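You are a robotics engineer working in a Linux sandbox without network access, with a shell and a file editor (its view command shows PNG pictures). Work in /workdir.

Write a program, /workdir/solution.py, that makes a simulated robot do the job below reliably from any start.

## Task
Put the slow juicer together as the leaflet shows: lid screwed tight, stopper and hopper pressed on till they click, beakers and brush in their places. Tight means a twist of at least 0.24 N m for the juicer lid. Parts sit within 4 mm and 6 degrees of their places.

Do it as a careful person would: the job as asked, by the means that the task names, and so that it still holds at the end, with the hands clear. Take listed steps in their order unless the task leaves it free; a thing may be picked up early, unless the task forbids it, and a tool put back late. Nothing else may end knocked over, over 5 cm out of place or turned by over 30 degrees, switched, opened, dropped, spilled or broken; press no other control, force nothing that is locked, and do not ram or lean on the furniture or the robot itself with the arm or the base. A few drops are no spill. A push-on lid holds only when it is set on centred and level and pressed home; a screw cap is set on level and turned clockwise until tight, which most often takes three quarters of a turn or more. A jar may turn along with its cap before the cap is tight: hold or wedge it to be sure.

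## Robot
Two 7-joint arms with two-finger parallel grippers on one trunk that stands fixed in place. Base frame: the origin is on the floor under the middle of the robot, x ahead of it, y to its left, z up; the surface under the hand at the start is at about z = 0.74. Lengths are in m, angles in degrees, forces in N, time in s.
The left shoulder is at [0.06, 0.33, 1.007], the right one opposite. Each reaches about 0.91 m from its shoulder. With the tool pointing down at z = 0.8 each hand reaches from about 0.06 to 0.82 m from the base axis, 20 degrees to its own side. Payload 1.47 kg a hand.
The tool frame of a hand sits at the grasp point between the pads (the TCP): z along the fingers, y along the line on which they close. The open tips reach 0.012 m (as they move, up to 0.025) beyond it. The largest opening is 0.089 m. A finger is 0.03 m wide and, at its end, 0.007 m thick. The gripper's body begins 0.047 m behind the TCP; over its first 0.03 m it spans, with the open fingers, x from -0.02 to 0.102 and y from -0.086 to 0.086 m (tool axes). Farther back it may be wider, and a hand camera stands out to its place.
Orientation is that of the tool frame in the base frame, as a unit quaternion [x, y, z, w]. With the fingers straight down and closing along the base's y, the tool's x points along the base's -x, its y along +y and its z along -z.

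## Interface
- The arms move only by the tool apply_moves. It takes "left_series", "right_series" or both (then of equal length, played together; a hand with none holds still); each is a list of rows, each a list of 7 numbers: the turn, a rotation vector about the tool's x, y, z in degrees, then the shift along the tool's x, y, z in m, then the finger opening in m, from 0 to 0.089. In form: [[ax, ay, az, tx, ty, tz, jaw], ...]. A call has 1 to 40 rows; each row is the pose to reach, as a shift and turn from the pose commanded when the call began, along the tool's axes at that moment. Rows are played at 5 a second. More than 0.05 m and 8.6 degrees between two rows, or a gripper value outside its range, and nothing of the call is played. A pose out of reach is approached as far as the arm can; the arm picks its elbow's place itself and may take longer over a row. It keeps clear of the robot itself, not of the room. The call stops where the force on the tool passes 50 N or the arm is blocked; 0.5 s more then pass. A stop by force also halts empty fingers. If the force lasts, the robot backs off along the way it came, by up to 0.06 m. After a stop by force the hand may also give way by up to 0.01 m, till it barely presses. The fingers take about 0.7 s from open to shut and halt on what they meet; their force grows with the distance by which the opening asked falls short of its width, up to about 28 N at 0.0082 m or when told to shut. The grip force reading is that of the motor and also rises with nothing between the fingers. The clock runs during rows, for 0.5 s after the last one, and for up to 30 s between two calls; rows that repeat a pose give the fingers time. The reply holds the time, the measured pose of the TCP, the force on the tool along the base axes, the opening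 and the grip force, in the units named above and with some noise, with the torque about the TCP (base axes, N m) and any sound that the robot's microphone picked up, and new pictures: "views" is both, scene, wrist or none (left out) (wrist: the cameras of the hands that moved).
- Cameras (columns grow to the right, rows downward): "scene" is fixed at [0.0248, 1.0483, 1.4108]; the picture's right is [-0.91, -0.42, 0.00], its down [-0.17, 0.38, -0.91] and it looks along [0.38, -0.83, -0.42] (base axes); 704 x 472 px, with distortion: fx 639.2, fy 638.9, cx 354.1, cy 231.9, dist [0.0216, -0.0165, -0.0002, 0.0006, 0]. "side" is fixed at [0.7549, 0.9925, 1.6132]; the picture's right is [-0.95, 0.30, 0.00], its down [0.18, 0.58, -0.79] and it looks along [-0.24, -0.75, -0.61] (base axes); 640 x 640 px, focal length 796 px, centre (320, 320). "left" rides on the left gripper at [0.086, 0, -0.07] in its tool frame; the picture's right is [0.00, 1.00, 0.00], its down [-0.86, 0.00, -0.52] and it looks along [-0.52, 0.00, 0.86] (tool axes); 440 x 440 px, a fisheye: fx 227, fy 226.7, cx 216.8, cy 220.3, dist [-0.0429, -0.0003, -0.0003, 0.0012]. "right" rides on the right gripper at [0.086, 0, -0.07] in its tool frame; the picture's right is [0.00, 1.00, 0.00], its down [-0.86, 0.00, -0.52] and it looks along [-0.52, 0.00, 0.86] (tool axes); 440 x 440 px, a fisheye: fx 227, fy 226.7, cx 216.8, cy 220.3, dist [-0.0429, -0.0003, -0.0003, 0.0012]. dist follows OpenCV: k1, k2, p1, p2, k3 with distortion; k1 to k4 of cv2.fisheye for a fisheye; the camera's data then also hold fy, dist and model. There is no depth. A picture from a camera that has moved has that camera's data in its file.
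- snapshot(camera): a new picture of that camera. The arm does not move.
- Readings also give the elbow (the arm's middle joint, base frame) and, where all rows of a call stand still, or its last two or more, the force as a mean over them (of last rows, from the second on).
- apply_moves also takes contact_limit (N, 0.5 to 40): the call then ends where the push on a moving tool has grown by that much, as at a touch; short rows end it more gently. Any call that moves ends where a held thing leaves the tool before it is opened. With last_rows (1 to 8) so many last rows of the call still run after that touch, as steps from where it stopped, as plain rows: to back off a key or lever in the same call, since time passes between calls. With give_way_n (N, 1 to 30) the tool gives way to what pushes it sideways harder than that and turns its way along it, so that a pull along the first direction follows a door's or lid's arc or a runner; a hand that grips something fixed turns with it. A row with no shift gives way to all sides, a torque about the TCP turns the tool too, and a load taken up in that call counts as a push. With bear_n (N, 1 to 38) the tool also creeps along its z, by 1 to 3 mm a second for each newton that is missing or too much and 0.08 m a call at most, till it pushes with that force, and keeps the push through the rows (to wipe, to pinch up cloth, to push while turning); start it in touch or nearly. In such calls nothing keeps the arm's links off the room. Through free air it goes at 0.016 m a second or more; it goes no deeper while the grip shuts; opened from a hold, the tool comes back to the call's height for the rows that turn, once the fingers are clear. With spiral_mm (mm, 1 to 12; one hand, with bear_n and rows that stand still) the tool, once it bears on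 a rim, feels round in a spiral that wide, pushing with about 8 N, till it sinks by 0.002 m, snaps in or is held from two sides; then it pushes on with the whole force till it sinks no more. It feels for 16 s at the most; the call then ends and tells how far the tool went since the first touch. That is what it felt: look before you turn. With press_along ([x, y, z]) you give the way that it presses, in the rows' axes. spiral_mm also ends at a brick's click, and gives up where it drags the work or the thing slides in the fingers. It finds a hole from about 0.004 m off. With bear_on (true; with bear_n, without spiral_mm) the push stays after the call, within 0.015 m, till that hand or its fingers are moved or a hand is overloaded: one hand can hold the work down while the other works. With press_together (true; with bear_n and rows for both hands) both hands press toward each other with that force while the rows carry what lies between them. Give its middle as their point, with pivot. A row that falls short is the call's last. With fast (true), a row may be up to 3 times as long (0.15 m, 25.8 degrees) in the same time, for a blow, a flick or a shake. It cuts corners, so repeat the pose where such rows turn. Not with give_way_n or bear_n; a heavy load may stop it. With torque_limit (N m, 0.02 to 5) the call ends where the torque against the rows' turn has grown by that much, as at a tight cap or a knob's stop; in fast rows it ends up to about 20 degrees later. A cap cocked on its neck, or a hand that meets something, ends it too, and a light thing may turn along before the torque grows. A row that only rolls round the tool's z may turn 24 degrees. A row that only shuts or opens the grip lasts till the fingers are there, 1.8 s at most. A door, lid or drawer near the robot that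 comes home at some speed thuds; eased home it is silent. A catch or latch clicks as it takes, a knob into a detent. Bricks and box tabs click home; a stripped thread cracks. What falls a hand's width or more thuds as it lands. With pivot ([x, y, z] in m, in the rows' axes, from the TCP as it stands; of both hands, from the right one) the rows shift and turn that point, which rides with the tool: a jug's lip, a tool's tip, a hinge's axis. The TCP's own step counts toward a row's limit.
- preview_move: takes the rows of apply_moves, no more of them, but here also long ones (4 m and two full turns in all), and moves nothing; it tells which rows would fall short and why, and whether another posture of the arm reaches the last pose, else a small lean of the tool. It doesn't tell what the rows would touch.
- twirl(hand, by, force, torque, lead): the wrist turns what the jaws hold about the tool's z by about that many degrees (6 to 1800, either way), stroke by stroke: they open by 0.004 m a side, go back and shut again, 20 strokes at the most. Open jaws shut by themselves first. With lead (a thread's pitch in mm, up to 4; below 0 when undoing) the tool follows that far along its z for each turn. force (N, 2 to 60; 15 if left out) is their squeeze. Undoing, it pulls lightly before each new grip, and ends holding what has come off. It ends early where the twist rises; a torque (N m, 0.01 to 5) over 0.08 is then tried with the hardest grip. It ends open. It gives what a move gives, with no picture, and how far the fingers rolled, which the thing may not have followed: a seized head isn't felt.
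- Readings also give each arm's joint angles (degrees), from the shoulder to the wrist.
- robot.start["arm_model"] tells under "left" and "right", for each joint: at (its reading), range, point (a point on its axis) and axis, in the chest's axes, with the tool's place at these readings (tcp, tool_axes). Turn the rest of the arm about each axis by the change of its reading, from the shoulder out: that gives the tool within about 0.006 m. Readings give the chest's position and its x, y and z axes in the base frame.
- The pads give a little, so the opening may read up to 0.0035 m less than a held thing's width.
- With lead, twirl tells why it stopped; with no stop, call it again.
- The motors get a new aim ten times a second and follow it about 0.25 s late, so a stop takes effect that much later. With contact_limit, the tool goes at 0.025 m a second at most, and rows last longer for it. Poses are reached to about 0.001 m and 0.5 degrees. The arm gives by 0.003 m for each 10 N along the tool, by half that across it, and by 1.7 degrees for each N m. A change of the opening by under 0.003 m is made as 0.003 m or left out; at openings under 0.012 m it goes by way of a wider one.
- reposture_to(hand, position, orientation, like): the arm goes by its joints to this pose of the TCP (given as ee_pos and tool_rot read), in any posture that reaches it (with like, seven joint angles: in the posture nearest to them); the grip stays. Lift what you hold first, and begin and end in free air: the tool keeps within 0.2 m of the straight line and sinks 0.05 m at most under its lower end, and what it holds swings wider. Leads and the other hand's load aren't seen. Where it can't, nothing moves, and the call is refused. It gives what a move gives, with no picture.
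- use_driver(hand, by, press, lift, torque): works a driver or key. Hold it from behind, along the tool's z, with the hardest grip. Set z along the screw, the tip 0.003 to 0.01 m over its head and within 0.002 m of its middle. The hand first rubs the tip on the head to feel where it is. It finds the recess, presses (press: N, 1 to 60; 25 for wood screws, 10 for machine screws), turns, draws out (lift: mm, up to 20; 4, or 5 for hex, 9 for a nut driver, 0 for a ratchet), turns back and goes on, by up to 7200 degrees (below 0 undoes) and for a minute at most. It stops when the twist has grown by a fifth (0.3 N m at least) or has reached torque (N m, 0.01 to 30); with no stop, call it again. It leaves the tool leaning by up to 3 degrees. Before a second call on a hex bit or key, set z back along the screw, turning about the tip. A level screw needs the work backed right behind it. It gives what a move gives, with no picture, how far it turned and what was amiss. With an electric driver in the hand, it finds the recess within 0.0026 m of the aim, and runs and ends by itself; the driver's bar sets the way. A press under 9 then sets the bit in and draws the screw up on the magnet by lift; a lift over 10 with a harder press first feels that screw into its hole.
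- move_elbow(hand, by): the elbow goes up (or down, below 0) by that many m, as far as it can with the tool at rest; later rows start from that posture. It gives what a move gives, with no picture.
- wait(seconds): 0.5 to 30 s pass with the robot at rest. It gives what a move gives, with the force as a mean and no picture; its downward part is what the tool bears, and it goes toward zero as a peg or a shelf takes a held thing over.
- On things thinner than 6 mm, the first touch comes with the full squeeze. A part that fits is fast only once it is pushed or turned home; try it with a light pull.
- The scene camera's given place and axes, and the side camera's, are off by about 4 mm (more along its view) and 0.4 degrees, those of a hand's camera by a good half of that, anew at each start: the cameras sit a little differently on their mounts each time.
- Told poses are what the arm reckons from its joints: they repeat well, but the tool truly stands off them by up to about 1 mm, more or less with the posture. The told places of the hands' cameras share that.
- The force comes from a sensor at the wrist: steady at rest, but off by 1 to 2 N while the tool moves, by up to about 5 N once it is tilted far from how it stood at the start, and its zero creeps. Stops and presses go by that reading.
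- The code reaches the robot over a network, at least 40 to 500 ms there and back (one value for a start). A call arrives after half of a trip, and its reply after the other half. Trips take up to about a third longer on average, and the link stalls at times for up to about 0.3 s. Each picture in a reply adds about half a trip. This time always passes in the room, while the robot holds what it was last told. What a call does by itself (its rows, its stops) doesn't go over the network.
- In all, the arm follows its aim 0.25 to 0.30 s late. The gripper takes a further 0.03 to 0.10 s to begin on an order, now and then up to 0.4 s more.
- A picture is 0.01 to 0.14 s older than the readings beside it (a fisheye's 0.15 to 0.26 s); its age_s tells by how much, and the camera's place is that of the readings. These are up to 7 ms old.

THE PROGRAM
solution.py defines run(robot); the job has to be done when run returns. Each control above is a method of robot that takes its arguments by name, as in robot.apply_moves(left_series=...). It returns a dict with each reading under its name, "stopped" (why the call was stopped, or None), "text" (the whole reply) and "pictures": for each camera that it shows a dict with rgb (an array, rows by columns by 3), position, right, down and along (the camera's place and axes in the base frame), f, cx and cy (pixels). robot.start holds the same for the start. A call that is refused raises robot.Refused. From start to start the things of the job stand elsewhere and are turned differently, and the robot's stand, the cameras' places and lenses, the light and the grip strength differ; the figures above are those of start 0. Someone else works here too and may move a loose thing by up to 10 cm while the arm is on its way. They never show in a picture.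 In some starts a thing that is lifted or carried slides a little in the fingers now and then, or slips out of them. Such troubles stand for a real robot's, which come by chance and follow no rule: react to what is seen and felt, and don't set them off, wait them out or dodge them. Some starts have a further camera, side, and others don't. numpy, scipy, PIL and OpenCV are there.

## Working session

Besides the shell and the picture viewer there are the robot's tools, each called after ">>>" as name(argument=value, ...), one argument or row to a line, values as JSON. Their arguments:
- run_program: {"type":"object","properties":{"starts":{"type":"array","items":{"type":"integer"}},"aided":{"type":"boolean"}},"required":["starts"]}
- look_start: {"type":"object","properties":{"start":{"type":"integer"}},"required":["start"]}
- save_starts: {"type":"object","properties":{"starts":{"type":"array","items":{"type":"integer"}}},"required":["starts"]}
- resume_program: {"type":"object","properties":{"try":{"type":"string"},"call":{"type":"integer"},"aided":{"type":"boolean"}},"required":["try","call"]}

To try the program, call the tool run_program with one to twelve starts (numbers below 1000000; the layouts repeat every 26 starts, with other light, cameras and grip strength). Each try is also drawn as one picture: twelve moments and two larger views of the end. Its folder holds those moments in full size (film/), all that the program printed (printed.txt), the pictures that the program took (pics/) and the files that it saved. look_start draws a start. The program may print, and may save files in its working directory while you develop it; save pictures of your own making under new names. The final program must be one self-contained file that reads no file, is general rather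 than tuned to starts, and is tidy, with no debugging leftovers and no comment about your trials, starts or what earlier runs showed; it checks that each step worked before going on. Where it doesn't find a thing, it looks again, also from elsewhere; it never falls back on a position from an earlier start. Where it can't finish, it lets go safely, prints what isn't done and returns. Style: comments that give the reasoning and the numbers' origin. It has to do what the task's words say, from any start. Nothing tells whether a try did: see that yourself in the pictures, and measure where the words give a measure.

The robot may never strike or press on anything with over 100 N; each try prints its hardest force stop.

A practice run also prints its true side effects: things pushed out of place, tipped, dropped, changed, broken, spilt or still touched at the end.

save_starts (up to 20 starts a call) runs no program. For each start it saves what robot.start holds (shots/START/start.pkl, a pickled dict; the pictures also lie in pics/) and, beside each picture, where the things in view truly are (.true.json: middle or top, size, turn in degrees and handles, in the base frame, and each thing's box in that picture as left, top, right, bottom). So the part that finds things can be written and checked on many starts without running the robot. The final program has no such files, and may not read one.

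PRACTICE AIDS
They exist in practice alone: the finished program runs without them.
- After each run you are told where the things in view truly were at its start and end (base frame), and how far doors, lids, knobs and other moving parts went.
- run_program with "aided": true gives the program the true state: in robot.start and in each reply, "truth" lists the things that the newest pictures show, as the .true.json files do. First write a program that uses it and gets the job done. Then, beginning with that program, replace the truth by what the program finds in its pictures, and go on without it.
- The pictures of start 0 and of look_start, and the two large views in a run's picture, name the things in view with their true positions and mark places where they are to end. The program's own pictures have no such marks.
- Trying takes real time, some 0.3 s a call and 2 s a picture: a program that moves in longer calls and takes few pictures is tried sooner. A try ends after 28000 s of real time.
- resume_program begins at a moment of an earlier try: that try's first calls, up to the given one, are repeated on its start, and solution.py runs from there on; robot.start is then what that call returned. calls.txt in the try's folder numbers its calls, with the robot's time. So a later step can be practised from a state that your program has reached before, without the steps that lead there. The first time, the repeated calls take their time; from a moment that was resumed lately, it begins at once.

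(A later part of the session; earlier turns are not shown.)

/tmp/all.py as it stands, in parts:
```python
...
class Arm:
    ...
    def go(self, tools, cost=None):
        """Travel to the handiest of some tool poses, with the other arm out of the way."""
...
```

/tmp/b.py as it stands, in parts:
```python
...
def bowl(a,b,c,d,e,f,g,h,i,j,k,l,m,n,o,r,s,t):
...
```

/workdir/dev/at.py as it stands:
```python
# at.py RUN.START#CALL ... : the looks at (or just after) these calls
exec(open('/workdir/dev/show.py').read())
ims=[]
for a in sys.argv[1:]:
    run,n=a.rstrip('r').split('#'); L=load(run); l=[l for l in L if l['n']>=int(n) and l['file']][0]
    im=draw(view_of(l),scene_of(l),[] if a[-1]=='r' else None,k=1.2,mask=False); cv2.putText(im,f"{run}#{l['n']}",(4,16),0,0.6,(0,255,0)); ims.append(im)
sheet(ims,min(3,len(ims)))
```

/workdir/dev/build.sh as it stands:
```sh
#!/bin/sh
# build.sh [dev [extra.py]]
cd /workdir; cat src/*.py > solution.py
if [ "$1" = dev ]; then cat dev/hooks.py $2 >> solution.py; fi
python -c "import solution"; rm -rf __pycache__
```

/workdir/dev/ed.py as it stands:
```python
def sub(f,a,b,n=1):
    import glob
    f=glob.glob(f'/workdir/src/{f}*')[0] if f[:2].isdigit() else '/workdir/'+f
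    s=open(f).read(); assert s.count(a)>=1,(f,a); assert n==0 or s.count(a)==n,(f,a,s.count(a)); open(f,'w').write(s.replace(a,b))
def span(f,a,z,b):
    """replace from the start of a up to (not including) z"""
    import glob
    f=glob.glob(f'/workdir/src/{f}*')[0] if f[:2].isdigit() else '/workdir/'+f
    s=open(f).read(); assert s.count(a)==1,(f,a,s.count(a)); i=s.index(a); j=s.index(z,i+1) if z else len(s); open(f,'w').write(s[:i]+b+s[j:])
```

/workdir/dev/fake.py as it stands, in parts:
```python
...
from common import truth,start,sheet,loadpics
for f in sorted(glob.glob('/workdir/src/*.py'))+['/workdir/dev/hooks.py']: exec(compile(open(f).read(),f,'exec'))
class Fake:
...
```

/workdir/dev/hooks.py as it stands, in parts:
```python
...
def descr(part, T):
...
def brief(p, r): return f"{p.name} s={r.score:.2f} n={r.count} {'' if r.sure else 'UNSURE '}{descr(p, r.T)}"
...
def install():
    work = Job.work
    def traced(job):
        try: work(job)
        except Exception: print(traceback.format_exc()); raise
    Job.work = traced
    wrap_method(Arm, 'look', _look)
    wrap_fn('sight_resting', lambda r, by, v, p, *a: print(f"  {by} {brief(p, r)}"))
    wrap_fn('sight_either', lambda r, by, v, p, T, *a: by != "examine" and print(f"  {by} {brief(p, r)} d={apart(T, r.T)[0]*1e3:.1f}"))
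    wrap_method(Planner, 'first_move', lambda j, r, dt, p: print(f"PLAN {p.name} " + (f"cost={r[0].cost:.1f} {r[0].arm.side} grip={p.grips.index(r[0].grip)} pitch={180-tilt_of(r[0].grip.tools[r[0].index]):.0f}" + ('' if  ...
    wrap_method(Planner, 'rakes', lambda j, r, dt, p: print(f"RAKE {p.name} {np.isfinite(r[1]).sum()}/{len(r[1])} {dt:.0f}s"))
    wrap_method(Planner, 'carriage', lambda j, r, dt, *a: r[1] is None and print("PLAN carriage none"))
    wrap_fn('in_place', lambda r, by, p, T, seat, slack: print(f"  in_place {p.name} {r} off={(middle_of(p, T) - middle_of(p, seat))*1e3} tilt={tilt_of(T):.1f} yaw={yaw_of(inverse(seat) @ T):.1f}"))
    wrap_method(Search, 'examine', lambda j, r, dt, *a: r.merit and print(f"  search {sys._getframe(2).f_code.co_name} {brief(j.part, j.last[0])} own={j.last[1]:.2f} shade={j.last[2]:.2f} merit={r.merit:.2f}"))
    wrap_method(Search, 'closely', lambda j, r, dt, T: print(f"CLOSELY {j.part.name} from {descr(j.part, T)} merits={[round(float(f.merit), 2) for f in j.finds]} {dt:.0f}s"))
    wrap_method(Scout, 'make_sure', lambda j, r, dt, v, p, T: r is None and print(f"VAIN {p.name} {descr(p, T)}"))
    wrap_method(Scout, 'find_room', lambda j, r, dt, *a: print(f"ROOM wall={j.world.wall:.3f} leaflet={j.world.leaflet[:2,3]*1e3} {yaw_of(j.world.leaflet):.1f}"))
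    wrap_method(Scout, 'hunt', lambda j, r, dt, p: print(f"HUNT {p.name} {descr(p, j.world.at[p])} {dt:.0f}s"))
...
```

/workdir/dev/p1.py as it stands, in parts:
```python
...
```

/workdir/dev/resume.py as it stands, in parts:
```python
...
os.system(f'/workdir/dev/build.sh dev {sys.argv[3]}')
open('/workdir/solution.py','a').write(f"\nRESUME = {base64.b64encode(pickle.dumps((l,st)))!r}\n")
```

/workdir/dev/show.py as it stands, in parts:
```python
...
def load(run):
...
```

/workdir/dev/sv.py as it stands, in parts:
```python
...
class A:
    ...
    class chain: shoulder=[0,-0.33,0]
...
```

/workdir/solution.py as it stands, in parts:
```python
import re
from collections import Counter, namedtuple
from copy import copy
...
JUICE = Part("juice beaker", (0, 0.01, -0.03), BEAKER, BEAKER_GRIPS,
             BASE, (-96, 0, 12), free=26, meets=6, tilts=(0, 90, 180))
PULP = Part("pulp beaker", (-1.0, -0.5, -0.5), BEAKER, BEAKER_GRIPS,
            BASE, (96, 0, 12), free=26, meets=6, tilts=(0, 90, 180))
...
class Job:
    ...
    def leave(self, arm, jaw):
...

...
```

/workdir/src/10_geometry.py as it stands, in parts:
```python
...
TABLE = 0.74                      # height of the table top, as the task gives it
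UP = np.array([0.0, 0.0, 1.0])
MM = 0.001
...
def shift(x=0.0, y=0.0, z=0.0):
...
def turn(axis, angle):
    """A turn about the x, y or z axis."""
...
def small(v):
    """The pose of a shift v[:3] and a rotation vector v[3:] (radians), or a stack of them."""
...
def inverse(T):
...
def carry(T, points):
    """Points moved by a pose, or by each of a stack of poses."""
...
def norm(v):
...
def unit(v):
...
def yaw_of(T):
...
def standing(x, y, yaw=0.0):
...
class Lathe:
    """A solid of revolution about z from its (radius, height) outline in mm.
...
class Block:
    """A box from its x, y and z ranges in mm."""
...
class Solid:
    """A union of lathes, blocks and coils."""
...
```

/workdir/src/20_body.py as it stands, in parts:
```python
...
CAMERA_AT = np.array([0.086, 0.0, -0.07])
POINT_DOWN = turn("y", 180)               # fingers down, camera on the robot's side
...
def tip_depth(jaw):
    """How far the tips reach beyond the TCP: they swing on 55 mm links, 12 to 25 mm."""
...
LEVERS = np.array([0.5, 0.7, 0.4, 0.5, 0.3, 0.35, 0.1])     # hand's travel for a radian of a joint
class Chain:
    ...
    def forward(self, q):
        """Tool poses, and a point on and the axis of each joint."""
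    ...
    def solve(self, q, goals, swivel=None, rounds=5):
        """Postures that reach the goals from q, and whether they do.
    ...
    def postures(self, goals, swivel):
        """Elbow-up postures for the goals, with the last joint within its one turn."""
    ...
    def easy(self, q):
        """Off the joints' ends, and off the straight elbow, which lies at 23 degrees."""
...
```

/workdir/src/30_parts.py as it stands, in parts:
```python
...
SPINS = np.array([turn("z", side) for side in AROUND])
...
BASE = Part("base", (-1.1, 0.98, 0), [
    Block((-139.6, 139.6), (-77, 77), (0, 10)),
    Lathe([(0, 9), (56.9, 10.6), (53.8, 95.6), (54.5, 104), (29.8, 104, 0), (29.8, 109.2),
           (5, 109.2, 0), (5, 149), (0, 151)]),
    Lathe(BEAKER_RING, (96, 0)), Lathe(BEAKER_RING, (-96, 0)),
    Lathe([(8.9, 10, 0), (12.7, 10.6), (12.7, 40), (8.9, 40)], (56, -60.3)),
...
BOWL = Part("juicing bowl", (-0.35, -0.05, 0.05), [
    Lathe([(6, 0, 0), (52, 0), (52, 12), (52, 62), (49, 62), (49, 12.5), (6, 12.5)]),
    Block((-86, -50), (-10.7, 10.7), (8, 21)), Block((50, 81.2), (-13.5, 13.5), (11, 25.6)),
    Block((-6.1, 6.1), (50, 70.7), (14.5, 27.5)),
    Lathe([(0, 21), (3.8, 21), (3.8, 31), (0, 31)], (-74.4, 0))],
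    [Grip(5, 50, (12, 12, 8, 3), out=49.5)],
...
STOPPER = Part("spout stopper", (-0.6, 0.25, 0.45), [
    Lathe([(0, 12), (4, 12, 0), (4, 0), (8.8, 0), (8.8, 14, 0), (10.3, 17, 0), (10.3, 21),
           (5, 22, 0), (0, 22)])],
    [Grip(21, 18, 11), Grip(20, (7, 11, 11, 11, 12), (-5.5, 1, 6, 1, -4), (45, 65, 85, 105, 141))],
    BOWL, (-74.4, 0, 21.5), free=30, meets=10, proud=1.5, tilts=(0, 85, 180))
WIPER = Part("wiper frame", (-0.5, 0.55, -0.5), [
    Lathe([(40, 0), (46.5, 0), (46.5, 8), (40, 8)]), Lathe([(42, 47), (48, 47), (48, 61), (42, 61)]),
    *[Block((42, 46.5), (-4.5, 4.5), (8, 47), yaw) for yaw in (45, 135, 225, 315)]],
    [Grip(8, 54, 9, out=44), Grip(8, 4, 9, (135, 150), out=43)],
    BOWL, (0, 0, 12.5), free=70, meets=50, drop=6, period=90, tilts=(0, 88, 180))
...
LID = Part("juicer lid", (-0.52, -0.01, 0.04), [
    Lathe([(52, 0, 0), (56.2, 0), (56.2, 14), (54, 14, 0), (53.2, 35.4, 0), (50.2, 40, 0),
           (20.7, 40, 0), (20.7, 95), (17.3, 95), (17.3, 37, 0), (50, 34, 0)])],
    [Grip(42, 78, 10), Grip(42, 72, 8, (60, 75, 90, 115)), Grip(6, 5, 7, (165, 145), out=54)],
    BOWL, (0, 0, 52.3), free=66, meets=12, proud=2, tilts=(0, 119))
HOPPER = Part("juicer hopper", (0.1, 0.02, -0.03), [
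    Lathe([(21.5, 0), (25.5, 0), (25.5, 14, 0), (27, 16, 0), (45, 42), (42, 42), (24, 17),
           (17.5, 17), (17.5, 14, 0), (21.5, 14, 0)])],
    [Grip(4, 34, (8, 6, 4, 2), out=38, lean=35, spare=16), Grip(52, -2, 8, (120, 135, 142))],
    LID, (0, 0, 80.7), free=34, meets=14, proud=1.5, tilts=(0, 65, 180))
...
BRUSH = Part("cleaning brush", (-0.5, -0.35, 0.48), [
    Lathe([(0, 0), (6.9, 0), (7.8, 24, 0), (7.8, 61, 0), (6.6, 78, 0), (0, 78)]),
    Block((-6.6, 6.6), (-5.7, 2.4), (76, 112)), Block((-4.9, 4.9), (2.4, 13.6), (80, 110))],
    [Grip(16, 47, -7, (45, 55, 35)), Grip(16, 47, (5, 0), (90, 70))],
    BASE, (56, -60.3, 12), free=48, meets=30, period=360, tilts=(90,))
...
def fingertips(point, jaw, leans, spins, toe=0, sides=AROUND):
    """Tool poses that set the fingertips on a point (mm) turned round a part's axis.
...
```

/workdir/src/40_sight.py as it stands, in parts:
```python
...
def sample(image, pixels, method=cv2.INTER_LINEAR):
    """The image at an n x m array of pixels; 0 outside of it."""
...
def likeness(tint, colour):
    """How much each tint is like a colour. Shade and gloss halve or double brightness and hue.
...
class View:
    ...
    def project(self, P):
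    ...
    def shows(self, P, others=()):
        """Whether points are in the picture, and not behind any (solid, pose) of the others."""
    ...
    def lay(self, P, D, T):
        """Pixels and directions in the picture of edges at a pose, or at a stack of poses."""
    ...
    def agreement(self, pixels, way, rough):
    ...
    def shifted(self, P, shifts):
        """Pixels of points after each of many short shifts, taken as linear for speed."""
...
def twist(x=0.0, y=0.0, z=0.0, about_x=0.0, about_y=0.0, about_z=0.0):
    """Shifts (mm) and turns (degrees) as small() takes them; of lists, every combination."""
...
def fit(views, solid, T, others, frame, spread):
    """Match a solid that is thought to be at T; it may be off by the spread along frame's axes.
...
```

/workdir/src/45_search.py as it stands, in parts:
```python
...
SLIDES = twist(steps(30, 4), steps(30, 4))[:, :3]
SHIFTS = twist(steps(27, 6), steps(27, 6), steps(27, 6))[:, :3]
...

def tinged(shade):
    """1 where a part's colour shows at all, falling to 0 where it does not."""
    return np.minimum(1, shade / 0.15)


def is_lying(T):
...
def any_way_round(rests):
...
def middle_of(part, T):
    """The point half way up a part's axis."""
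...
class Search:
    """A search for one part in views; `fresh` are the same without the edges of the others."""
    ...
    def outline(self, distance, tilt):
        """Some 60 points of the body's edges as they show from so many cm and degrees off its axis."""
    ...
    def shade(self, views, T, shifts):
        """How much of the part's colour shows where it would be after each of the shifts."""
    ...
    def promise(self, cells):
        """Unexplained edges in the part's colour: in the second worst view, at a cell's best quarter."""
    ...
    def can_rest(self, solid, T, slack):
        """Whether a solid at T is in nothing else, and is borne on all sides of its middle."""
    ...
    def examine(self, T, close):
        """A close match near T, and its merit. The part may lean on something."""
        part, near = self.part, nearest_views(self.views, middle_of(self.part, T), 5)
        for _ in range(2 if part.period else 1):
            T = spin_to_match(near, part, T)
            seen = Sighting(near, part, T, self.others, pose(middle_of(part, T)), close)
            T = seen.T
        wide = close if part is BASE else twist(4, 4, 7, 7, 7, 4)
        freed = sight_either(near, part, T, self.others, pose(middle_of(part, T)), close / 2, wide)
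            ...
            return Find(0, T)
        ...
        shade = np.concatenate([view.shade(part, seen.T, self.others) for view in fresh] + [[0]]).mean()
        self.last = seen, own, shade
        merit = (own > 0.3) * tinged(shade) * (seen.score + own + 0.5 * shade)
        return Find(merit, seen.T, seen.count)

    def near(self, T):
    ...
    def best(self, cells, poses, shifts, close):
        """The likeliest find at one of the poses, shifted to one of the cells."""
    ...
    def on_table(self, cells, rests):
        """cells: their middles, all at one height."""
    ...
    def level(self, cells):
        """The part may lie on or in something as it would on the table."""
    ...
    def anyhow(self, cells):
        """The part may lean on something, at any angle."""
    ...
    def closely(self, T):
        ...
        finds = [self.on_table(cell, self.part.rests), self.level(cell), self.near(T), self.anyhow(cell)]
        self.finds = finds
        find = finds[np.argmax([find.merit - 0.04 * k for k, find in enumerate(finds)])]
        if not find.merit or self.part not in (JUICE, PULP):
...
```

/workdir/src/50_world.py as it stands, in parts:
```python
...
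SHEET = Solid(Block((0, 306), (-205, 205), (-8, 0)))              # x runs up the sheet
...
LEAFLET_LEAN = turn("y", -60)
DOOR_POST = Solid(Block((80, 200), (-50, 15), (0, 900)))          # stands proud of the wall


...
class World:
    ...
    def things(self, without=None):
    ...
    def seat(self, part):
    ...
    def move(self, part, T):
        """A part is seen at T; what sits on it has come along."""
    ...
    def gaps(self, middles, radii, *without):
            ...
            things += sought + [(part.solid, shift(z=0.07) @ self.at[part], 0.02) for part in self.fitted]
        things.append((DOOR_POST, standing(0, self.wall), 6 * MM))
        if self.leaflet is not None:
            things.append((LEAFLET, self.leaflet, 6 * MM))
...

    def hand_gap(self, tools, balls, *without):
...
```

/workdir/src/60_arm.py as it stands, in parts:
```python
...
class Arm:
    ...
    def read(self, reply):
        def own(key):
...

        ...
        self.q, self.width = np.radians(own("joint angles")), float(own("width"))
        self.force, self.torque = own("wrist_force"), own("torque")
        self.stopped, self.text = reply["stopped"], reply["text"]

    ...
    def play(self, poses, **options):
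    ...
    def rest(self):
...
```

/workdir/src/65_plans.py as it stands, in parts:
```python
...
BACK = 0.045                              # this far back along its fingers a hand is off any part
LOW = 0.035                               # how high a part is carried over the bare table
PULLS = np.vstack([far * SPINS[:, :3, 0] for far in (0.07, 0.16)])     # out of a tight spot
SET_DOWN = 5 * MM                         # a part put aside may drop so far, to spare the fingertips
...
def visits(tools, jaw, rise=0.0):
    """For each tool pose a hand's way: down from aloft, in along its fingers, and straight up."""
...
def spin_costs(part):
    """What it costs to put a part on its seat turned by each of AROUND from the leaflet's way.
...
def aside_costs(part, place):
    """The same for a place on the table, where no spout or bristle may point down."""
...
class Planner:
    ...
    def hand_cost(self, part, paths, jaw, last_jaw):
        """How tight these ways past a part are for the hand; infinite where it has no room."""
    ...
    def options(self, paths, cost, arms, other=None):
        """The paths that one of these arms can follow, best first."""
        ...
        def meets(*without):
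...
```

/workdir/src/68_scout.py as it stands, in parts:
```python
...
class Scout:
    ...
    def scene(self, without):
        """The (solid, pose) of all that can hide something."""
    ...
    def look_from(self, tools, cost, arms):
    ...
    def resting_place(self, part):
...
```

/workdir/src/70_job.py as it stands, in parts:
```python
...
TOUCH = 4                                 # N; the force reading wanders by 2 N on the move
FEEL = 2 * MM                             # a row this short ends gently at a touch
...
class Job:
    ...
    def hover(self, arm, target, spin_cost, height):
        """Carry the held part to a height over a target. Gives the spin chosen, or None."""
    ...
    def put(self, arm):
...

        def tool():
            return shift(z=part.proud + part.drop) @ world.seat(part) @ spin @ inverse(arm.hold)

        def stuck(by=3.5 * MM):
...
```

```bash
cd /workdir && export OMP_NUM_THREADS=1 && python - <<'E'
import pickle,numpy as np
for r in ('029_start26','029_start40'):
    L=pickle.load(open(f'/workdir/runs/{r}/log.pkl','rb')); S={}
    for l in L:
        for t in l['truth'] or []:
            if t['centre'][1]>0.3 : S[(t['name'],tuple(np.round(t['centre'],2).tolist()))]=t.get('size')
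    print(r,S)
E
python dev/at.py '29.26#235r' '29.26#239r'; awk 'length>100' src/*.py | wc -l;  awk 'length>110' src/*.py | wc -l; python -m pyflakes --version; python -m pycodestyle --version; python -m black --version
```

```text
029_start26 {('feeder flower', (0.48, 0.42, 0.75)): [0.035, 0.033, 0.013], ('bee guard', (0.56, 0.42, 0.75)): [0.015, 0.015, 0.017], ('bee guard', (0.62, 0.42, 0.75)): [0.015, 0.015, 0.017], ('feeder flower', (0.48, 0.48, 0.75)): [0.035, 0.033, 0.013], ('bee guard', (0.69, 0.48, 0.75)): [0.015, 0.015, 0.017], ('nectar dish', (0.59, 0.72, 0.77)): [0.2, 0.2, 0.068], ('feeder flower', (0.56, 0.56, 0.75)): [0.035, 0.033, 0.013], ('feeder flower', (0.48, 0.56, 0.75)): [0.035, 0.033, 0.013], ('bee guard', (0.62, 0.48, 0.75)): [0.015, 0.015, 0.017]}
029_start40 {('feeder flower', (0.48, 0.32, 0.75)): [0.035, 0.033, 0.013], ('bee guard', (0.56, 0.32, 0.75)): [0.015, 0.015, 0.017], ('feeder flower', (0.48, 0.38, 0.75)): [0.035, 0.033, 0.013], ('bee guard', (0.62, 0.32, 0.75)): [0.015, 0.015, 0.017], ('bee guard', (0.62, 0.38, 0.75)): [0.015, 0.015, 0.017], ('feeder flower', (0.48, 0.46, 0.75)): [0.035, 0.033, 0.013], ('feeder flower', (0.56, 0.46, 0.75)): [0.035, 0.033, 0.013], ('bee guard', (0.69, 0.38, 0.75)): [0.015, 0.015, 0.017]}
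83
8
python3.13: No module named pyflakes
python3.13: No module named pycodestyle
python3.13: No module named black
```

View /workdir/v/a.png

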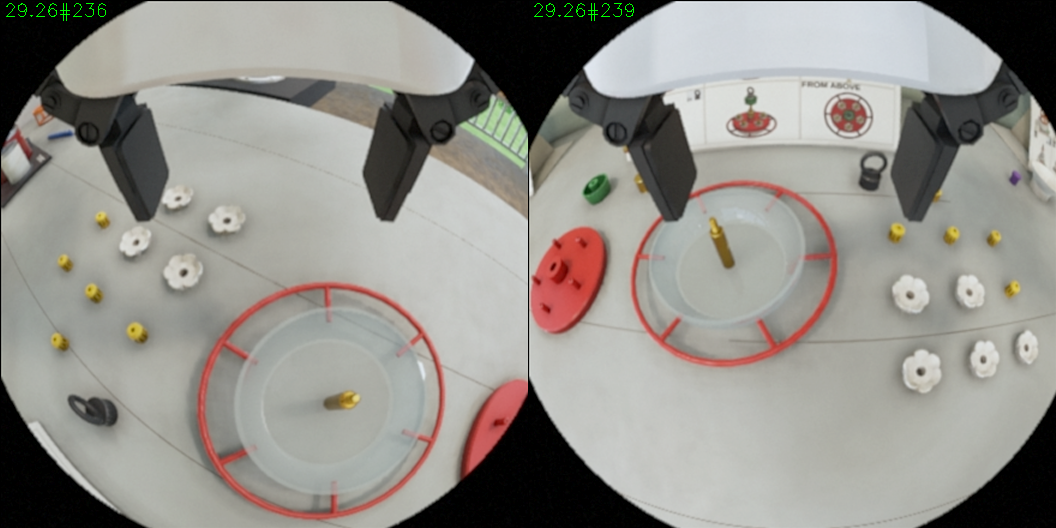

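```bash
cd /workdir && export OMP_NUM_THREADS=1 && python - <<'E'
exec(open('dev/ed.py').read())
sub('50','''DOOR_POST = Solid(Block((80, 200), (-50, 15), (0, 900)))          # stands proud of the wall
''','''# Tall things to keep off, with y from the wall: a door post, and the leaflet of another kit.
FIXTURES = (Solid(Block((80, 200), (-50, 15), (0, 900))),
            Solid(Block((790, 1000), (990, 1400), (0, 280))))
''')
sub('50','''        things.append((DOOR_POST, standing(0, self.wall), 6 * MM))
''','''        things += [(solid, standing(0, self.wall), 6 * MM) for solid in FIXTURES]
''')
sub('45','        self.last = seen, own, shade\n',''); sub('45','        self.finds = finds\n','')
sub('60','''        self.force, self.torque = own("wrist_force"), own("torque")\n''','')
sub('dev/hooks.py','''{brief(j.part, j.last[0])} own={j.last[1]:.2f} shade={j.last[2]:.2f} merit''','''{j.part.name} n={r.count} {descr(j.part, r.T)} merit''')
sub('dev/hooks.py','''merits={[round(float(f.merit), 2) for f in j.finds]}''','''merit={r.merit:.2f}''')
E
grep -n "\.force\|\.torque" src/*.py dev/*.py | head; awk 'length>100 {print substr(FILENAME,5,2) ":" FNR ":" $0}' src/*.py
```

```text
10:159:                line, share = out * wall[0] + UP * wall[1], (np.arange(count)[:, None] + 0.5) / count
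10:160:                found.append((self.at + out * r + UP * z + share * line, np.tile(unit(line), (count, 1))))
10:281:        """The pose in which the solid rests on the table at this tilt, its middle over the origin."""
20:123:            step = (J @ np.linalg.solve(np.swapaxes(J, 1, 2) @ J + damping, miss[..., None]))[..., 0]
20:134:        q[:, 6] = self.sense * np.arctan2(rest[:, 1, 0] - rest[:, 0, 1], rest[:, 0, 0] + rest[:, 1, 1])
30:27:                   @ turn("y", sign * pitch) @ POINT_DOWN @ shift(z=deep * MM - tip_depth(self.width)))
30:94:    Lathe([(40, 0), (46.5, 0), (46.5, 8), (40, 8)]), Lathe([(42, 47), (48, 47), (48, 61), (42, 61)]),
30:151:IN_HOPPER = fingertips((0, 0, 22), 0.03, (0, 10, 20), (0, 180), toe=0.35)     # the funnel centres them
40:104:        flow, u, v = sample(self.rough_flow if rough else self.flow, pixels), way[..., 0], way[..., 1]
40:121:            cv2.polylines(keep, np.int32(np.stack([pixels - 2 * way, pixels + 2 * way], 1) + 0.5), False, 0, 4)
40:129:        return likeness(sample(self.tint, self.project(P)[None])[0], part.colour)[self.shows(P, others)]
40:145:        offset = offsets[best] + found * (before - after) / np.minimum(before - 2 * at + after, -1e-6) / 4
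40:178:    """The offset that the pictures bear out best, from ever closer scatters round the best so far."""
40:184:                           random.choice(best, draws) + width * spread * random.normal(size=(draws, 6))])
40:219:    """How a camera sits off its told place, to a millimetre, from where it sees its open fingers."""
40:230:    spread = np.concatenate([twist(3, 3, 3, 0.3, 0.3, 0.3)] + [twist(5, 5, about_z=3)] * len(things))
45:34:    return np.array([spin @ rest for rest in rests for spin in (SPINS if is_lying(rest) else SPINS[:1])])
45:82:        if part is STOPPER:                           # it has too few edges to be told by them alone
45:117:        """Some 60 points of the body's edges as they show from so many cm and degrees off its axis."""
45:124:        hue, seen = sum(sample(self.hues[view], view.shifted(carry(T, self.part.spots), shifts)).sum(1)
45:133:            P, D = self.outline(5 * round(norm([x, y, z]) * 20), 4 * round(np.degrees(np.arctan2(np.hypot(x, y), z)) / 4))
45:138:            support += view.agreement(pixels, np.float32(view.lay(P, D, facing)[1]), shifts is SHIFTS)
45:146:        """Unexplained edges in the part's colour: in the second worst view, at a cell's best quarter."""
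45:149:            edges = cv2.blur(norm(view.rough_flow) * cv2.dilate(self.hues[view][..., 0], None), (9, 9))
45:151:            amounts.append(np.where(view.shows(quarters, self.others), sample(edges, pixels).max(1), np.nan))
45:153:        return np.nan_to_num(np.fmax(amounts[0], amounts[min(1, len(amounts) - 1)])).reshape(-1, 4).max(1)
45:172:        seen = next((one for one in (freed, seen) if self.can_rest(part.solid, one.T, 6 * MM)), None)
45:177:        own = max(fit(fresh, part.solid, seen.T, self.others, seen.T, twist(0.1))[1], 2 * seen.score - 1)
45:178:        shade = np.concatenate([view.shade(part, seen.T, self.others) for view in fresh] + [[0]]).mean()
45:188:        for cell in cells[np.argsort(-self.promise(cells))[:36 + 100 // len(poses) + len(cells) // 16]]:
45:199:        return self.best(cells, shift(z=-cells[0, 2]) @ any_way_round(rests), SLIDES, twist(4, 4, about_z=5))
45:214:        finds = [self.on_table(cell, self.part.rests), self.level(cell), self.near(T), self.anyhow(cell)]
45:221:        return other if other.merit * other.count ** 0.15 > this.merit * this.count ** 0.15 else find
50:9:LEAFLET = Solid(*SHEET.pieces, Block((0, 220), (-205, 205), (-120, 0), sharp=False))     # with its stand
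50:79:        if sought := [(part.solid, T, 0.06) for part, T in self.lost.items() if part not in self.missing]:
50:81:            things += sought + [(part.solid, shift(z=0.07) @ self.at[part], 0.02) for part in self.fitted]
60:92:        self.play([self.aim] * 5, bear_n=newtons, press_along=(-self.aim[2, :3]).tolist(), **options)
60:125:        """Clearances (n x k) of postures from the robot itself and, for links and balls, from the room."""
60:163:            firsts[path, choice], able = self.chain.postures(paths[path, 0], np.radians(swivels[choice]))
60:174:                 for toward, fars in ((0, (0.0, 0.04, 0.14)), ([0.33, 0.2 * self.inward, 0], (0.08, 0.2)))
60:200:                           stops[self.chain.easy(stops) & (self.gaps(stops, other, balls) > 0).all(1)]])
60:201:        ends, at_ends = self.chain.forward(nodes[:2])[0][:, :3, 3], self.gaps(nodes[:2], other, balls)
60:205:            q = np.linspace(nodes[a], nodes[b], int(np.abs(nodes[b] - nodes[a]) @ LEVERS / 0.02) + 3)
60:208:            need = np.min(at_ends.clip(None, 0.012) - 3 * MM + 0.1 * norm(path[:, None] - ends)[..., None], 1)
65:10:SET_DOWN = 5 * MM                         # a part put aside may drop so far, to spare the fingertips
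65:32:    return {BOWL: np.where(off, np.inf, 0), WIPER: np.where(off, 4, 0), BRUSH: off / 60}.get(part, 0 * off)
65:55:            fingers[live] = np.minimum(fingers[live], self.world.hand_gap(poses, balls, part).min(1))
65:97:            swing = norm(q1[onward] - q0[:, None])          # over half a turn, rows go the wrong way
65:120:            cost, way = min([(cost + move(way[-1], None).cost, way) for cost, way in ways] + [(np.inf, [])])
65:139:        return min(easiest, 14) + 10 * meets(part) + 20 * norm((middle_of(part, T) + pull)[:2] - (0.45, 0))
65:151:        tools[:, :3, :3] = Rotation.from_euler("ZYZ", np.c_[side, lean, spin], degrees=True).as_matrix()
65:152:        tools[:, :3, 3] = middle - behind[:, None] * unit(PULLS[k]) + beside[:, None] * unit(np.cross(UP, PULLS[k]))
65:162:        return paths, self.hand_cost(part, paths, 0, 0) + (cost[k] + lean / 30 + 100 * (up + abs(beside)))[live]
65:173:        if abs(yaw := yaw_of(goal @ inverse(start))) > 120:       # the wrist may need the long way round
65:180:        need = np.minimum(at_start + 0.2 * gone, at_goal + 0.2 * (gone[:, -1:] - gone)).clip(None, 0.025)
65:196:        """The path to go on with after a carry, and the low way to its beginning, if there is one."""
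65:205:                found.append((cost[k] + turns[k] / 90 + risk[j] + strain[j], k, [*ways[j], paths[k, 0]]))
68:29:        held = [(arm.held.solid, arm.T @ arm.hold) for arm in self.arms if arm.held not in (None, without)]
68:44:            tools = [shift(x, side * y, TABLE + up) @ turn("z", side * yaw) @ POINT_DOWN for up in heights]
68:52:                          for spin in SPINS[::2] for up in (0.1, 0.2, 0.3) for out in (-0.04, 0.04, 0.15)])
68:56:        for view in views:                            # a spot seen before gains only from a new side
68:59:        return views + self.look_from(tools, -8 * np.log(np.average(worth, 1, weights) + 1e-3), self.arms)
68:67:        support = sum(view.support(line, np.tile([1.0, 0, 0], (len(line), 1)), small(twist(y=ys / MM)))
68:75:        """The middles of cubes over table and robot stand, before the wall and not behind the leaflet."""
68:76:        cells = size / 2 + np.array(list(product(np.arange(0, 1.0, size), np.arange(-0.66, 0.62, size), [TABLE])))
68:78:        return cells[(cells[:, 1] > self.world.wall - size / 2) & ((z > -size / 2) | (abs(y) > 0.17))]
68:83:        cells = cells[(norm((cells[:, :2] - (0.48, -0.08)) / (0.46, 0.56)) < 1) & (self.world.gaps(cells, 0) > 0.02)]
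68:85:        return cells[np.argmax((norm(cells[:, None] - cells) < 0.1) @ (np.ones(len(cells)) * 0.4 ** seen))]
68:98:                merit, T, _ = Search(part, views, world.things(), fresh).on_table(self.cells(), part.rests[:1])
68:107:        world.wall = self.arms[1].chain.shoulder[1] - 0.16           # until it is seen, keep close in
68:144:                if norm(P - view.eye).min() < 0.35 and view.shows(P, self.scene(part)).mean() > share]
68:158:        pivot = arm.T @ arm.grip.pivot @ turn("y", np.degrees(np.arctan2(arm.hold[0, 2], arm.hold[2, 2])))
68:169:            seen = max(map(swung, (-54, -36, -18, 18, 36, 54)), key=lambda seen: seen.sure * seen.score)
68:196:            T = shift(*middle_of(part, T)[:2], self.resting_place(part)[2, 3]) @ turn("z", yaw_of(T))
70:21:        self.fasteners = {STOPPER: self.press_stopper, LID: self.screw_lid, HOPPER: self.press_hopper}
70:102:        eyes, mouth = carry(paths[:, -1], CAMERA_AT)[:, 0], target[:3, 3] + (arm.held.meets + 2 * MM) * UP
70:118:            spin = self.hover(arm, shift(z=SET_DOWN) @ place, aside_costs(part, place), LOW - SET_DOWN)
70:122:                arm.move(shift(z=0.02) @ tool, shift(z=-0.01) @ tool, step=FEEL, contact_limit=TOUCH)
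70:142:            spin = self.hover(arm, shift(z=part.proud + part.drop) @ world.seat(part), spin_costs(part), free)
70:197:            pairs += [(press, hold) for hold in planner.options(holds, hold_cost, [press.arm.other], press.q)[:1]]
70:224:        """Turn the lid by its chute; the lug in the base's fork holds the bowl. Gives the replies."""
70:253:        paths = np.hstack([visits(T @ tools, grip.open)[:, :3], turned, turned[:, -1:] @ shift(z=-BACK)])
70:282:            if part in self.world.lost and (part not in self.world.missing or part in (BASE, needed)):
```

```bash
cd /workdir && export OMP_NUM_THREADS=1 && (python dev/p1.py 0 5 22 > /tmp/p1_before 2>&1 & python dev/sv.py 26.23 > /tmp/sv_before; wait) && rm -rf /tmp/src_pre_tidy && cp -r src /tmp/src_pre_tidy && python - <<'E'
import glob
R={}
def r(f,n,text): R.setdefault(f,{})[n]=text.strip('\n')
r(10,159,'''
                line = out * wall[0] + UP * wall[1]
                P = self.at + out * r + UP * z + (np.arange(count)[:, None] + 0.5) / count * line''')
r(10,160,'''                found.append((P, np.tile(unit(line), (count, 1))))''')
r(10,281,'''        """The solid's pose at rest on the table at this tilt, its middle over the origin."""''')
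r(20,123,'''
            pull = np.linalg.solve(np.swapaxes(J, 1, 2) @ J + damping, miss[..., None])
            step = (J @ pull)[..., 0]''')
r(20,134,'''
        roll = np.arctan2(rest[:, 1, 0] - rest[:, 0, 1], rest[:, 0, 0] + rest[:, 1, 1])
        q[:, 6] = self.sense * roll''')
r(30,27,'''
                   @ turn("y", sign * pitch) @ POINT_DOWN
                   @ shift(z=deep * MM - tip_depth(self.width)))''')
r(30,94,'''
    Lathe([(40, 0), (46.5, 0), (46.5, 8), (40, 8)]),
    Lathe([(42, 47), (48, 47), (48, 61), (42, 61)]),''')
r(30,151,'''
# Half open, the fingers bear on both sides of the funnel, which centres them.
IN_HOPPER = fingertips((0, 0, 22), 0.03, (0, 10, 20), (0, 180), toe=0.35)''')
r(40,104,'''
        flow = sample(self.rough_flow if rough else self.flow, pixels)
        u, v = way[..., 0], way[..., 1]''')
r(40,121,'''
            strokes = np.stack([pixels - 2 * way, pixels + 2 * way], 1)
            cv2.polylines(keep, np.int32(strokes + 0.5), False, 0, 4)''')
r(40,129,'''
        tints = sample(self.tint, self.project(P)[None])[0]
        return likeness(tints, part.colour)[self.shows(P, others)]''')
r(40,145,'''
        bend = np.minimum(before - 2 * at + after, -1e-6)       # a parabola through the peak
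        offset = offsets[best] + found * (before - after) / bend / 4''')
r(40,178,'''    """The offset that the pictures bear out best, from ever closer scatters round the best."""''')
r(40,184,'''
                           random.choice(best, draws)
                           + width * spread * random.normal(size=(draws, 6))])''')
r(40,219,'''    """How a camera sits off its told place, to 1 mm, from where it sees its open fingers."""''')
r(40,230,'''
    spread = np.concatenate([twist(3, 3, 3, 0.3, 0.3, 0.3)]     # as the task gives the mounts
                            + [twist(5, 5, about_z=3)] * len(things))''')
r(45,34,'''
    return np.array([spin @ rest for rest in rests
                     for spin in (SPINS if is_lying(rest) else SPINS[:1])])''')
r(45,82,'''        if part is STOPPER:               # it has too few edges to be told by them alone''')
r(45,83,None or '#DEL'); r(45,84,'''            self.score *= tinged(mean_shade(views, part, self.T, others))''')
r(45,117,'''        """Some 60 points of the body's edges, seen from so many cm and degrees off its axis."""''')
r(45,124,'''
        P = carry(T, self.part.spots)
        hue, seen = sum(sample(self.hues[view], view.shifted(P, shifts)).sum(1)''')
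r(45,133,'''
            tilt = np.degrees(np.arctan2(np.hypot(x, y), z))
            P, D = self.outline(5 * round(norm([x, y, z]) * 20), 4 * round(tilt / 4))''')
r(45,138,'''
            ways = np.float32(view.lay(P, D, facing)[1])
            support += view.agreement(pixels, ways, rough=shifts is SHIFTS)''')
r(45,146,'''        """Unexplained edges in the part's colour at a cell's best quarter, in all views but one."""''')
r(45,149,'''
            hue = cv2.dilate(self.hues[view][..., 0], None)
            edges = cv2.blur(norm(view.rough_flow) * hue, (9, 9))''')
r(45,151,'''
            shown = view.shows(quarters, self.others)
            amounts.append(np.where(shown, sample(edges, pixels).max(1), np.nan))''')
r(45,153,'''
        second = np.fmax(amounts[0], amounts[min(1, len(amounts) - 1)])
        return np.nan_to_num(second).reshape(-1, 4).max(1)''')
r(45,172,'''
        at_rest = (one for one in (freed, seen) if self.can_rest(part.solid, one.T, 6 * MM))
        seen = next(at_rest, None)''')
r(45,177,'''
        _, own, _ = fit(fresh, part.solid, seen.T, self.others, seen.T, twist(0.1))
        own = max(own, 2 * seen.score - 1)''')
r(45,178,'''        shade = mean_shade(fresh, part, seen.T, self.others)''')
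r(45,188,'''
        count = 36 + 100 // len(poses) + len(cells) // 16       # some 10 to 40 s of computing
        for cell in cells[np.argsort(-self.promise(cells))[:count]]:''')
r(45,199,'''
        poses = shift(z=-cells[0, 2]) @ any_way_round(rests)
        return self.best(cells, poses, SLIDES, twist(4, 4, about_z=5))''')
r(45,214,'''
        finds = [self.on_table(cell, self.part.rests), self.level(cell), self.near(T),
                 self.anyhow(cell)]''')
r(45,220,'#DEL')
r(45,221,'''        return max(map(self.near, (find.T, over)), key=lambda find: find.merit * find.count ** 0.15)''')
r(50,9,'''LEAFLET = Solid(*SHEET.pieces, Block((0, 220), (-205, 205), (-120, 0), sharp=False))    # and stand''')
r(50,79,'''        if sought := [part for part in self.lost if part not in self.missing]:''')
r(50,81,'''
            things += [(part.solid, self.lost[part], 0.06) for part in sought]
            things += [(part.solid, shift(z=0.07) @ self.at[part], 0.02) for part in self.fitted]''')
r(60,92,'''
        down = -self.aim[2, :3]
        self.play([self.aim] * 5, bear_n=newtons, press_along=down.tolist(), **options)''')
r(60,125,'''        """Clearances (n x k) of postures from the robot and, for links and balls, from the room."""''')
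r(60,163,'''
            swivel = np.radians(swivels[choice])
            firsts[path, choice], able = self.chain.postures(paths[path, 0], swivel)''')
r(60,173,'''
        lures = (0, (0.0, 0.04, 0.14)), ([0.33, 0.2 * self.inward, 0], (0.08, 0.2))
        pulls = [far * unit((self.chain.shoulder + toward - tool[:3, 3]) * [1, 1, 0])''')
r(60,174,'''                 for toward, fars in lures for far in fars]''')
r(60,199,'''        roomy = self.chain.easy(stops) & (self.gaps(stops, other, balls) > 0).all(1)''')
r(60,200,'''        nodes = np.vstack([self.q, goal, stops[roomy]])''')
r(60,201,'''
        ends = self.chain.forward(nodes[:2])[0][:, :3, 3]
        at_ends = self.gaps(nodes[:2], other, balls).clip(None, 0.012) - 3 * MM''')
r(60,205,'''
            length = np.abs(nodes[b] - nodes[a]) @ LEVERS
            q = np.linspace(nodes[a], nodes[b], int(length / 0.02) + 3)''')
r(60,208,'''            need = np.min(at_ends + 0.1 * norm(path[:, None] - ends)[..., None], 1)''')
r(65,10,'''SET_DOWN = 5 * MM                         # a part put aside may drop so far, to spare the fingers''')
r(65,32,'''
    costs = {BOWL: np.where(off, np.inf, 0), WIPER: np.where(off, 4, 0), BRUSH: off / 60}
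    return costs.get(part, 0 * off)''')
r(65,55,'''
            gaps = self.world.hand_gap(poses, balls, part).min(1)
            fingers[live] = np.minimum(fingers[live], gaps)''')
r(65,97,'''            swing = norm(q1[onward] - q0[:, None])      # over half a turn, rows go the wrong way''')
r(65,120,'''
            ended = [(cost + move(way[-1], None).cost, way) for cost, way in ways]
            cost, way = min(ended, default=(np.inf, []))''')
r(65,139,'''
        off_middle = norm((middle_of(part, T) + pull)[:2] - (0.45, 0))      # both hands reach there
        return min(easiest, 14) + 10 * meets(part) + 20 * off_middle''')
r(65,151,'''
        attitudes = Rotation.from_euler("ZYZ", np.c_[side, lean, spin], degrees=True)
        along = unit(PULLS[k])
        tools[:, :3, :3] = attitudes.as_matrix()''')
r(65,152,'''        tools[:, :3, 3] = middle - behind[:, None] * along + beside[:, None] * np.cross(UP, along)''')
r(65,156,'''        ahead = carry(tools, tips[:, :3]) + 0.014 * along[:, None]''')
r(65,162,'''
        awkward = lean / 30 + 100 * (up + abs(beside))          # best is upright, low and central
        return paths, self.hand_cost(part, paths, 0, 0) + (cost[k] + awkward)[live]''')
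r(65,173,'''        if abs(yaw := yaw_of(goal @ inverse(start))) > 120:     # the wrist may need the long way''')
r(65,180,'''
        need = np.minimum(at_start + 0.2 * gone, at_goal + 0.2 * (gone[:, -1:] - gone))
        need = need.clip(None, 0.025)                           # less only close to a tight end''')
r(65,196,'''        """The path to go on with after a carry, and the low way to its beginning, if any."""''')
r(65,205,'''
                total = cost[k] + turns[k] / 90 + risk[j] + strain[j]
                found.append((total, k, [*ways[j], paths[k, 0]]))''')
r(68,29,'''
        held = [(arm.held.solid, arm.T @ arm.hold) for arm in self.arms
                if arm.held not in (None, without)]''')
r(68,44,'''
            tools = [shift(x, side * y, TABLE + up) @ turn("z", side * yaw) @ POINT_DOWN
                     for up in heights]''')
r(68,52,'''
                          for spin in SPINS[::2] for up in (0.1, 0.2, 0.3)
                          for out in (-0.04, 0.04, 0.15)])''')
r(68,56,'''        for view in views:                # a spot seen before gains only from a new side''')
r(68,59,'''
        cost = -8 * np.log(np.average(worth, 1, weights) + 1e-3)
        return views + self.look_from(tools, cost, self.arms)''')
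r(68,67,'''
        along = np.tile([1.0, 0, 0], (len(line), 1))
        support = sum(view.support(line, along, small(twist(y=ys / MM))) for view in views)''')
r(68,68,'#DEL')
r(68,75,'''        """Middles of cubes over table and robot stand, less those behind the wall or leaflet."""''')
r(68,76,'''
        corners = product(np.arange(0, 1.0, size), np.arange(-0.66, 0.62, size), [TABLE])
        cells = np.array(list(corners)) + size / 2''')
r(68,78,'''
        in_sight = (z > -size / 2) | (abs(y) > 0.17)
        return cells[in_sight & (cells[:, 1] > self.world.wall - size / 2)]''')
r(68,83,'''
        in_reach = norm((cells[:, :2] - (0.48, -0.08)) / (0.46, 0.56)) < 1
        cells = cells[in_reach & (self.world.gaps(cells, 0) > 0.02)]''')
r(68,85,'''
        dark = np.ones(len(cells)) * 0.4 ** seen
        return cells[np.argmax((norm(cells[:, None] - cells) < 0.1) @ dark)]''')
r(68,98,'''
                search = Search(part, views, world.things(), fresh)
                merit, T, _ = search.on_table(self.cells(), part.rests[:1])''')
r(68,107,'''        world.wall = self.arms[1].chain.shoulder[1] - 0.16      # until it is seen, keep close in''')
r(68,143,'''        return [view for view in views if norm(P - view.eye).min() < 0.35''')
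r(68,144,'''                and view.shows(P, self.scene(part)).mean() > share]''')
r(68,158,'''
        pitch = np.degrees(np.arctan2(arm.hold[0, 2], arm.hold[2, 2]))
        pivot = arm.T @ arm.grip.pivot @ turn("y", pitch)''')
r(68,169,'''
            swings = map(swung, (-54, -36, -18, 18, 36, 54))
            seen = max(swings, key=lambda seen: seen.sure * seen.score)''')
r(68,196,'''
            (x, y, _), z = middle_of(part, T), self.resting_place(part)[2, 3]
            T = shift(x, y, z) @ turn("z", yaw_of(T))''')
r(70,21,'''
        self.fasteners = {STOPPER: self.press_stopper, LID: self.screw_lid,
                          HOPPER: self.press_hopper}''')
r(70,102,'''
        eyes = carry(paths[:, -1], CAMERA_AT)[:, 0]
        mouth = target[:3, 3] + (arm.held.meets + 2 * MM) * UP''')
r(70,118,'''
            target = shift(z=SET_DOWN) @ place
            spin = self.hover(arm, target, aside_costs(part, place), LOW - SET_DOWN)''')
r(70,122,'''
                arm.move(shift(z=0.02) @ tool, shift(z=-0.01) @ tool,
                         step=FEEL, contact_limit=TOUCH)''')
r(70,142,'''            spin = self.hover(arm, target(), spin_costs(part), free)''')
r(70,197,'''
            helpers = planner.options(holds, hold_cost, [press.arm.other], press.q)
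            pairs += [(press, hold) for hold in helpers[:1]]''')
r(70,224,'''        """Turn the lid by its chute, while the base's fork holds the bowl. Gives the replies."""''')
r(70,253,'''
        way_in, way_out = visits(T @ tools, grip.open)[:, :3], turned[:, -1:] @ shift(z=-BACK)
        paths = np.hstack([way_in, turned, way_out])''')
r(70,282,'''
            urgent = part in (BASE, needed) or part not in self.world.missing
            if part in self.world.lost and urgent:''')
for f,ed in R.items():
    fn=glob.glob(f'src/{f}*')[0]; L=open(fn).read().split('\n')
    for n,t in ed.items():
        if len(L[n-1])<=100: print(f,n,L[n-1])
        L[n-1]=t
    open(fn,'w').write('\n'.join(l for l in L if l!='#DEL'))
exec(open('dev/ed.py').read())
sub('70','''        def tool():
            return shift(z=part.proud + part.drop) @ world.seat(part) @ spin @ inverse(arm.hold)
''','''        def target():
            return shift(z=part.proud + part.drop) @ world.seat(part)

        def tool():
            return target() @ spin @ inverse(arm.hold)
''')
sub('45','''def tinged(shade):''','''def mean_shade(views, part, T, others):
    return np.concatenate([view.shade(part, T, others) for view in views] + [[0]]).mean()


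def tinged(shade):''')
E
awk 'length>100 {print substr(FILENAME,5,2) ":" FNR ":" $0}' src/*.py; (python dev/p1.py 0 5 22 > /tmp/p1_after 2>&1 & python dev/sv.py 26.23 > /tmp/sv_after; wait); for k in p1 sv; do diff <(sed 's/cpu=.*//; s/ [0-9]*s$//' /tmp/${k}_before) <(sed 's/cpu=.*//; s/ [0-9]*s$//' /tmp/${k}_after) && echo same $k; done; cut -c1-200 /tmp/p1_after
```

```text
45 83             shades = np.concatenate([view.shade(part, self.T, others) for view in views] + [[0]])
45 84             self.score *= tinged(shades.mean())
45 220         this, other = self.near(find.T), self.near(over)
60 173         pulls = [far * unit((self.chain.shoulder + toward - tool[:3, 3]) * [1, 1, 0])
60 199         nodes = np.vstack([self.q, goal,
65 156         ahead = carry(tools, tips[:, :3]) + 0.014 * unit(PULLS[k])[:, None]
68 68                       for view in views)
68 143         return [view for view in views
1,3c1,8
< 0 jui:r0/0 pul:r0/0 sie:l0/2 bow:l0/1 sto:l15/4 fra:r0/3 con:r0/2 aug:r15/3 lid:r0/0 hop:l35/0 pus:r30/2 bru:l55/5 turnH-90 byaw=0 T=410 calls=237 
< 5 jui:l0/1 pul:r0/1 sie:l0/3 bow:l0/1 sto:r0/2 fra:r0/3 con:r0/2 aug:r0/1 lid:r0/1 hop:l35/1 pus:r15/1 bru:l45/10 byaw=165 T=405 calls=229 
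< 22 jui:l0/0 pul:r0/1 sie:r0/2 bow:l0/0 sto:l15/4 fra:r0/3 con:r0/2 aug:r15/2 lid:r15/2 hop:l35/0 pus:r15/1 bru:l45/5 turnH-75 byaw=-0 T=405 calls=236 
---
> Traceback (most recent call last):
>   File "/workdir/dev/p1.py", line 1, in <module>
>     exec(open('/workdir/dev/fake.py').read()); blind()
>     ~~~~^^^^^^^^^^^^^^^^^^^^^^^^^^^^^^^^^^^^^
>   File "<string>", line 4, in <module>
>   File "/workdir/src/60_arm.py", line 178
>     for far in fars]
> IndentationError: unexpected indent
1d0
< 26.23 base 1.67 e1.2 y0; bowl 1.46 e1.7 y-1; fram 1.80 e0.8 y0; pulp 2.06 e1.3; cone 1.80 e1.1; lid 1.50 e1.2; hopp 1.77 e1.4; auge 1.47 e0.7 y-28; juic 1.53 e1.0; push 1.45 e0.3; siev 1.75 e1.2; brus 1.71 e1.5; stop 1.63 e1.3 [ 2.4  0.6 -3. ] [-0.8  1.6 -2.5]
Traceback (most recent call last):
  File "/workdir/dev/p1.py", line 1, in <module>
    exec(open('/workdir/dev/fake.py').read()); blind()
    ~~~~^^^^^^^^^^^^^^^^^^^^^^^^^^^^^^^^^^^^^
  File "<string>", line 4, in <module>
  File "/workdir/src/60_arm.py", line 178
    for far in fars]
IndentationError: unexpected indentTraceback (most recent call last):
  File "/workdir/dev/sv.py", line 2, in <module>
    exec(open('/workdir/dev/show.py').read())
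    ~~~~^^^^^^^^^^^^^^^^^^^^^^^^^^^^^^^^^^^^^
  File "<string>", line 4, in <module>
  File "/workdir/src/60_arm.py", line 178
    for far in fars]
IndentationError: unexpected indent
```

```bash
cd /workdir && export OMP_NUM_THREADS=1 && python - <<'E'
exec(open('dev/ed.py').read())
sub('60','''for far in fars]
                 for far in fars]
''','''for far in fars]
''')
sub('10','import re\n','''"""Put the slow juicer together with two arms.

The leaflet's order: white beaker on JUICE, green beaker on PULP, sieve on the white beaker, bowl
on the base, stopper on its spout (click), wiper, strainer, auger, lid (screwed tight), hopper
(click), pusher, and the brush upright in its socket.

Nothing is assumed about where the parts lie. The hands' cameras survey the table, and each part
is found by matching the edges of its shape to the pictures. Grips, postures and ways are then
chosen by the room that they leave. A part is measured again just before it is taken, once more in
the fingers over its seat, and a last time after it is let go. Whatever goes wrong is a Setback:
the program looks for what has slipped or been moved, and takes up the first step that is not done.

Costs weigh choices against each other: about 1 for a slight drawback, infinite for impossible.
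"""

import re
''')
E
(python dev/p1.py 0 5 22 > /tmp/p1_after 2>&1 & python dev/sv.py 26.23 > /tmp/sv_after; wait); for k in p1 sv; do diff <(sed 's/cpu=.*//; s/ [0-9]*s$//' /tmp/${k}_before) <(sed 's/cpu=.*//; s/ [0-9]*s$//' /tmp/${k}_after) && echo same $k; done
cat > dev/lint.py <<'E'
# names defined but never used, names used but never defined
import ast,builtins,collections,re
src=open('/workdir/solution.py').read(); tree=ast.parse(src); words=collections.Counter(re.findall(r'\w+',re.sub(r'#.*|"""[\s\S]*?"""','',src)))
defs=set()
for n in ast.walk(tree):
    if isinstance(n,(ast.FunctionDef,ast.ClassDef)): defs.add(n.name)
    elif isinstance(n,ast.Name) and isinstance(n.ctx,ast.Store): defs.add(n.id)
    elif isinstance(n,ast.Attribute) and isinstance(n.ctx,ast.Store): defs.add(n.attr)
    elif isinstance(n,ast.alias): defs.add(n.asname or n.name)
print('once:',[d for d in defs if words[d]<2])
import symtable
top=symtable.symtable(src,'s','exec'); G={s.get_name() for s in top.get_symbols() if s.is_assigned() or s.is_imported()}
def walk(t):
    for s in t.get_symbols():
        if s.is_global() and s.get_name() not in G and not hasattr(builtins,s.get_name()): print('undefined',t.get_name(),s.get_name())
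        if t.get_type()=='function' and s.is_local() and not s.is_referenced() and s.get_name() not in('_','self','.0') and not any(s.get_name() in c.get_identifiers() for c in t.get_children()): print('unused',t.get_name(),s.get_name())
    for c in t.get_children(): walk(c)
walk(top); print(len(src.split('\n')),'lines')
E
dev/build.sh && python dev/lint.py; timeout 300 python dev/p2.py 3 stopper strainer 2>&1 | cut -c1-220; dev/build.sh dev dev/drop.py
```

```text
same p1
same sv
once: []
unused edges eye
unused skin step
unused distance P
unused edges step
unused finger_balls y
unused finger_balls z
unused __init__ lean
unused fingertips point
unused fingertips toe
unused fit solid
unused fit others
unused fit window
unused misses moved
unused calibrate window
unused calibrate poses
unused misses moved
unused mean_shade part
unused mean_shade T
unused mean_shade others
unused edge_score solid
unused edge_score T
unused best shifts
unused best near
unused things without
unused guests part
unused gaps without
unused places_aside room
unused places_aside spots
unused move step
unused detours tool
unused detours pulls
unused low_ways straight
unused low_ways across
unused tour side
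unused tour x
unused tour y
unused tour yaw
unused look_at x
unused look_at y
unused look_at z
unused showing share
unused showing P
unused review views
unused review but
unused review good
unused glimpses host
unused turn_brush angle
2358 lines
spout stopper t0: 2+0/3 19s L13plate(0.59,-0.03)[-101,4]h53 rake0@0.59,-0.03 rake0@0.59,-0.03 rake0@0.59,-0.03 rake0@0.59,-0.03  the spout stopper
spout stopper t85: 0+2/3 13s L23touch(0.68,-0.08)[54,91]h161 rake29@0.68,-0.08 rake41@0.68,-0.08 rake33@0.68,-0.08 rake342@0.75,-0.07 the spout stopper had to be drawn clear
spout stopper t180: 2+0/3 12s L13plate(0.59,-0.03)[-101,4]h53 rake0@0.59,-0.03 rake0@0.59,-0.03 rake0@0.59,-0.03 rake0@0.59,-0.03  the spout stopper
strainer cone t0: 3+0/3 2s 
strainer cone t76: 3+0/3 2s 
strainer cone t180: 2+1/3 15s 
```

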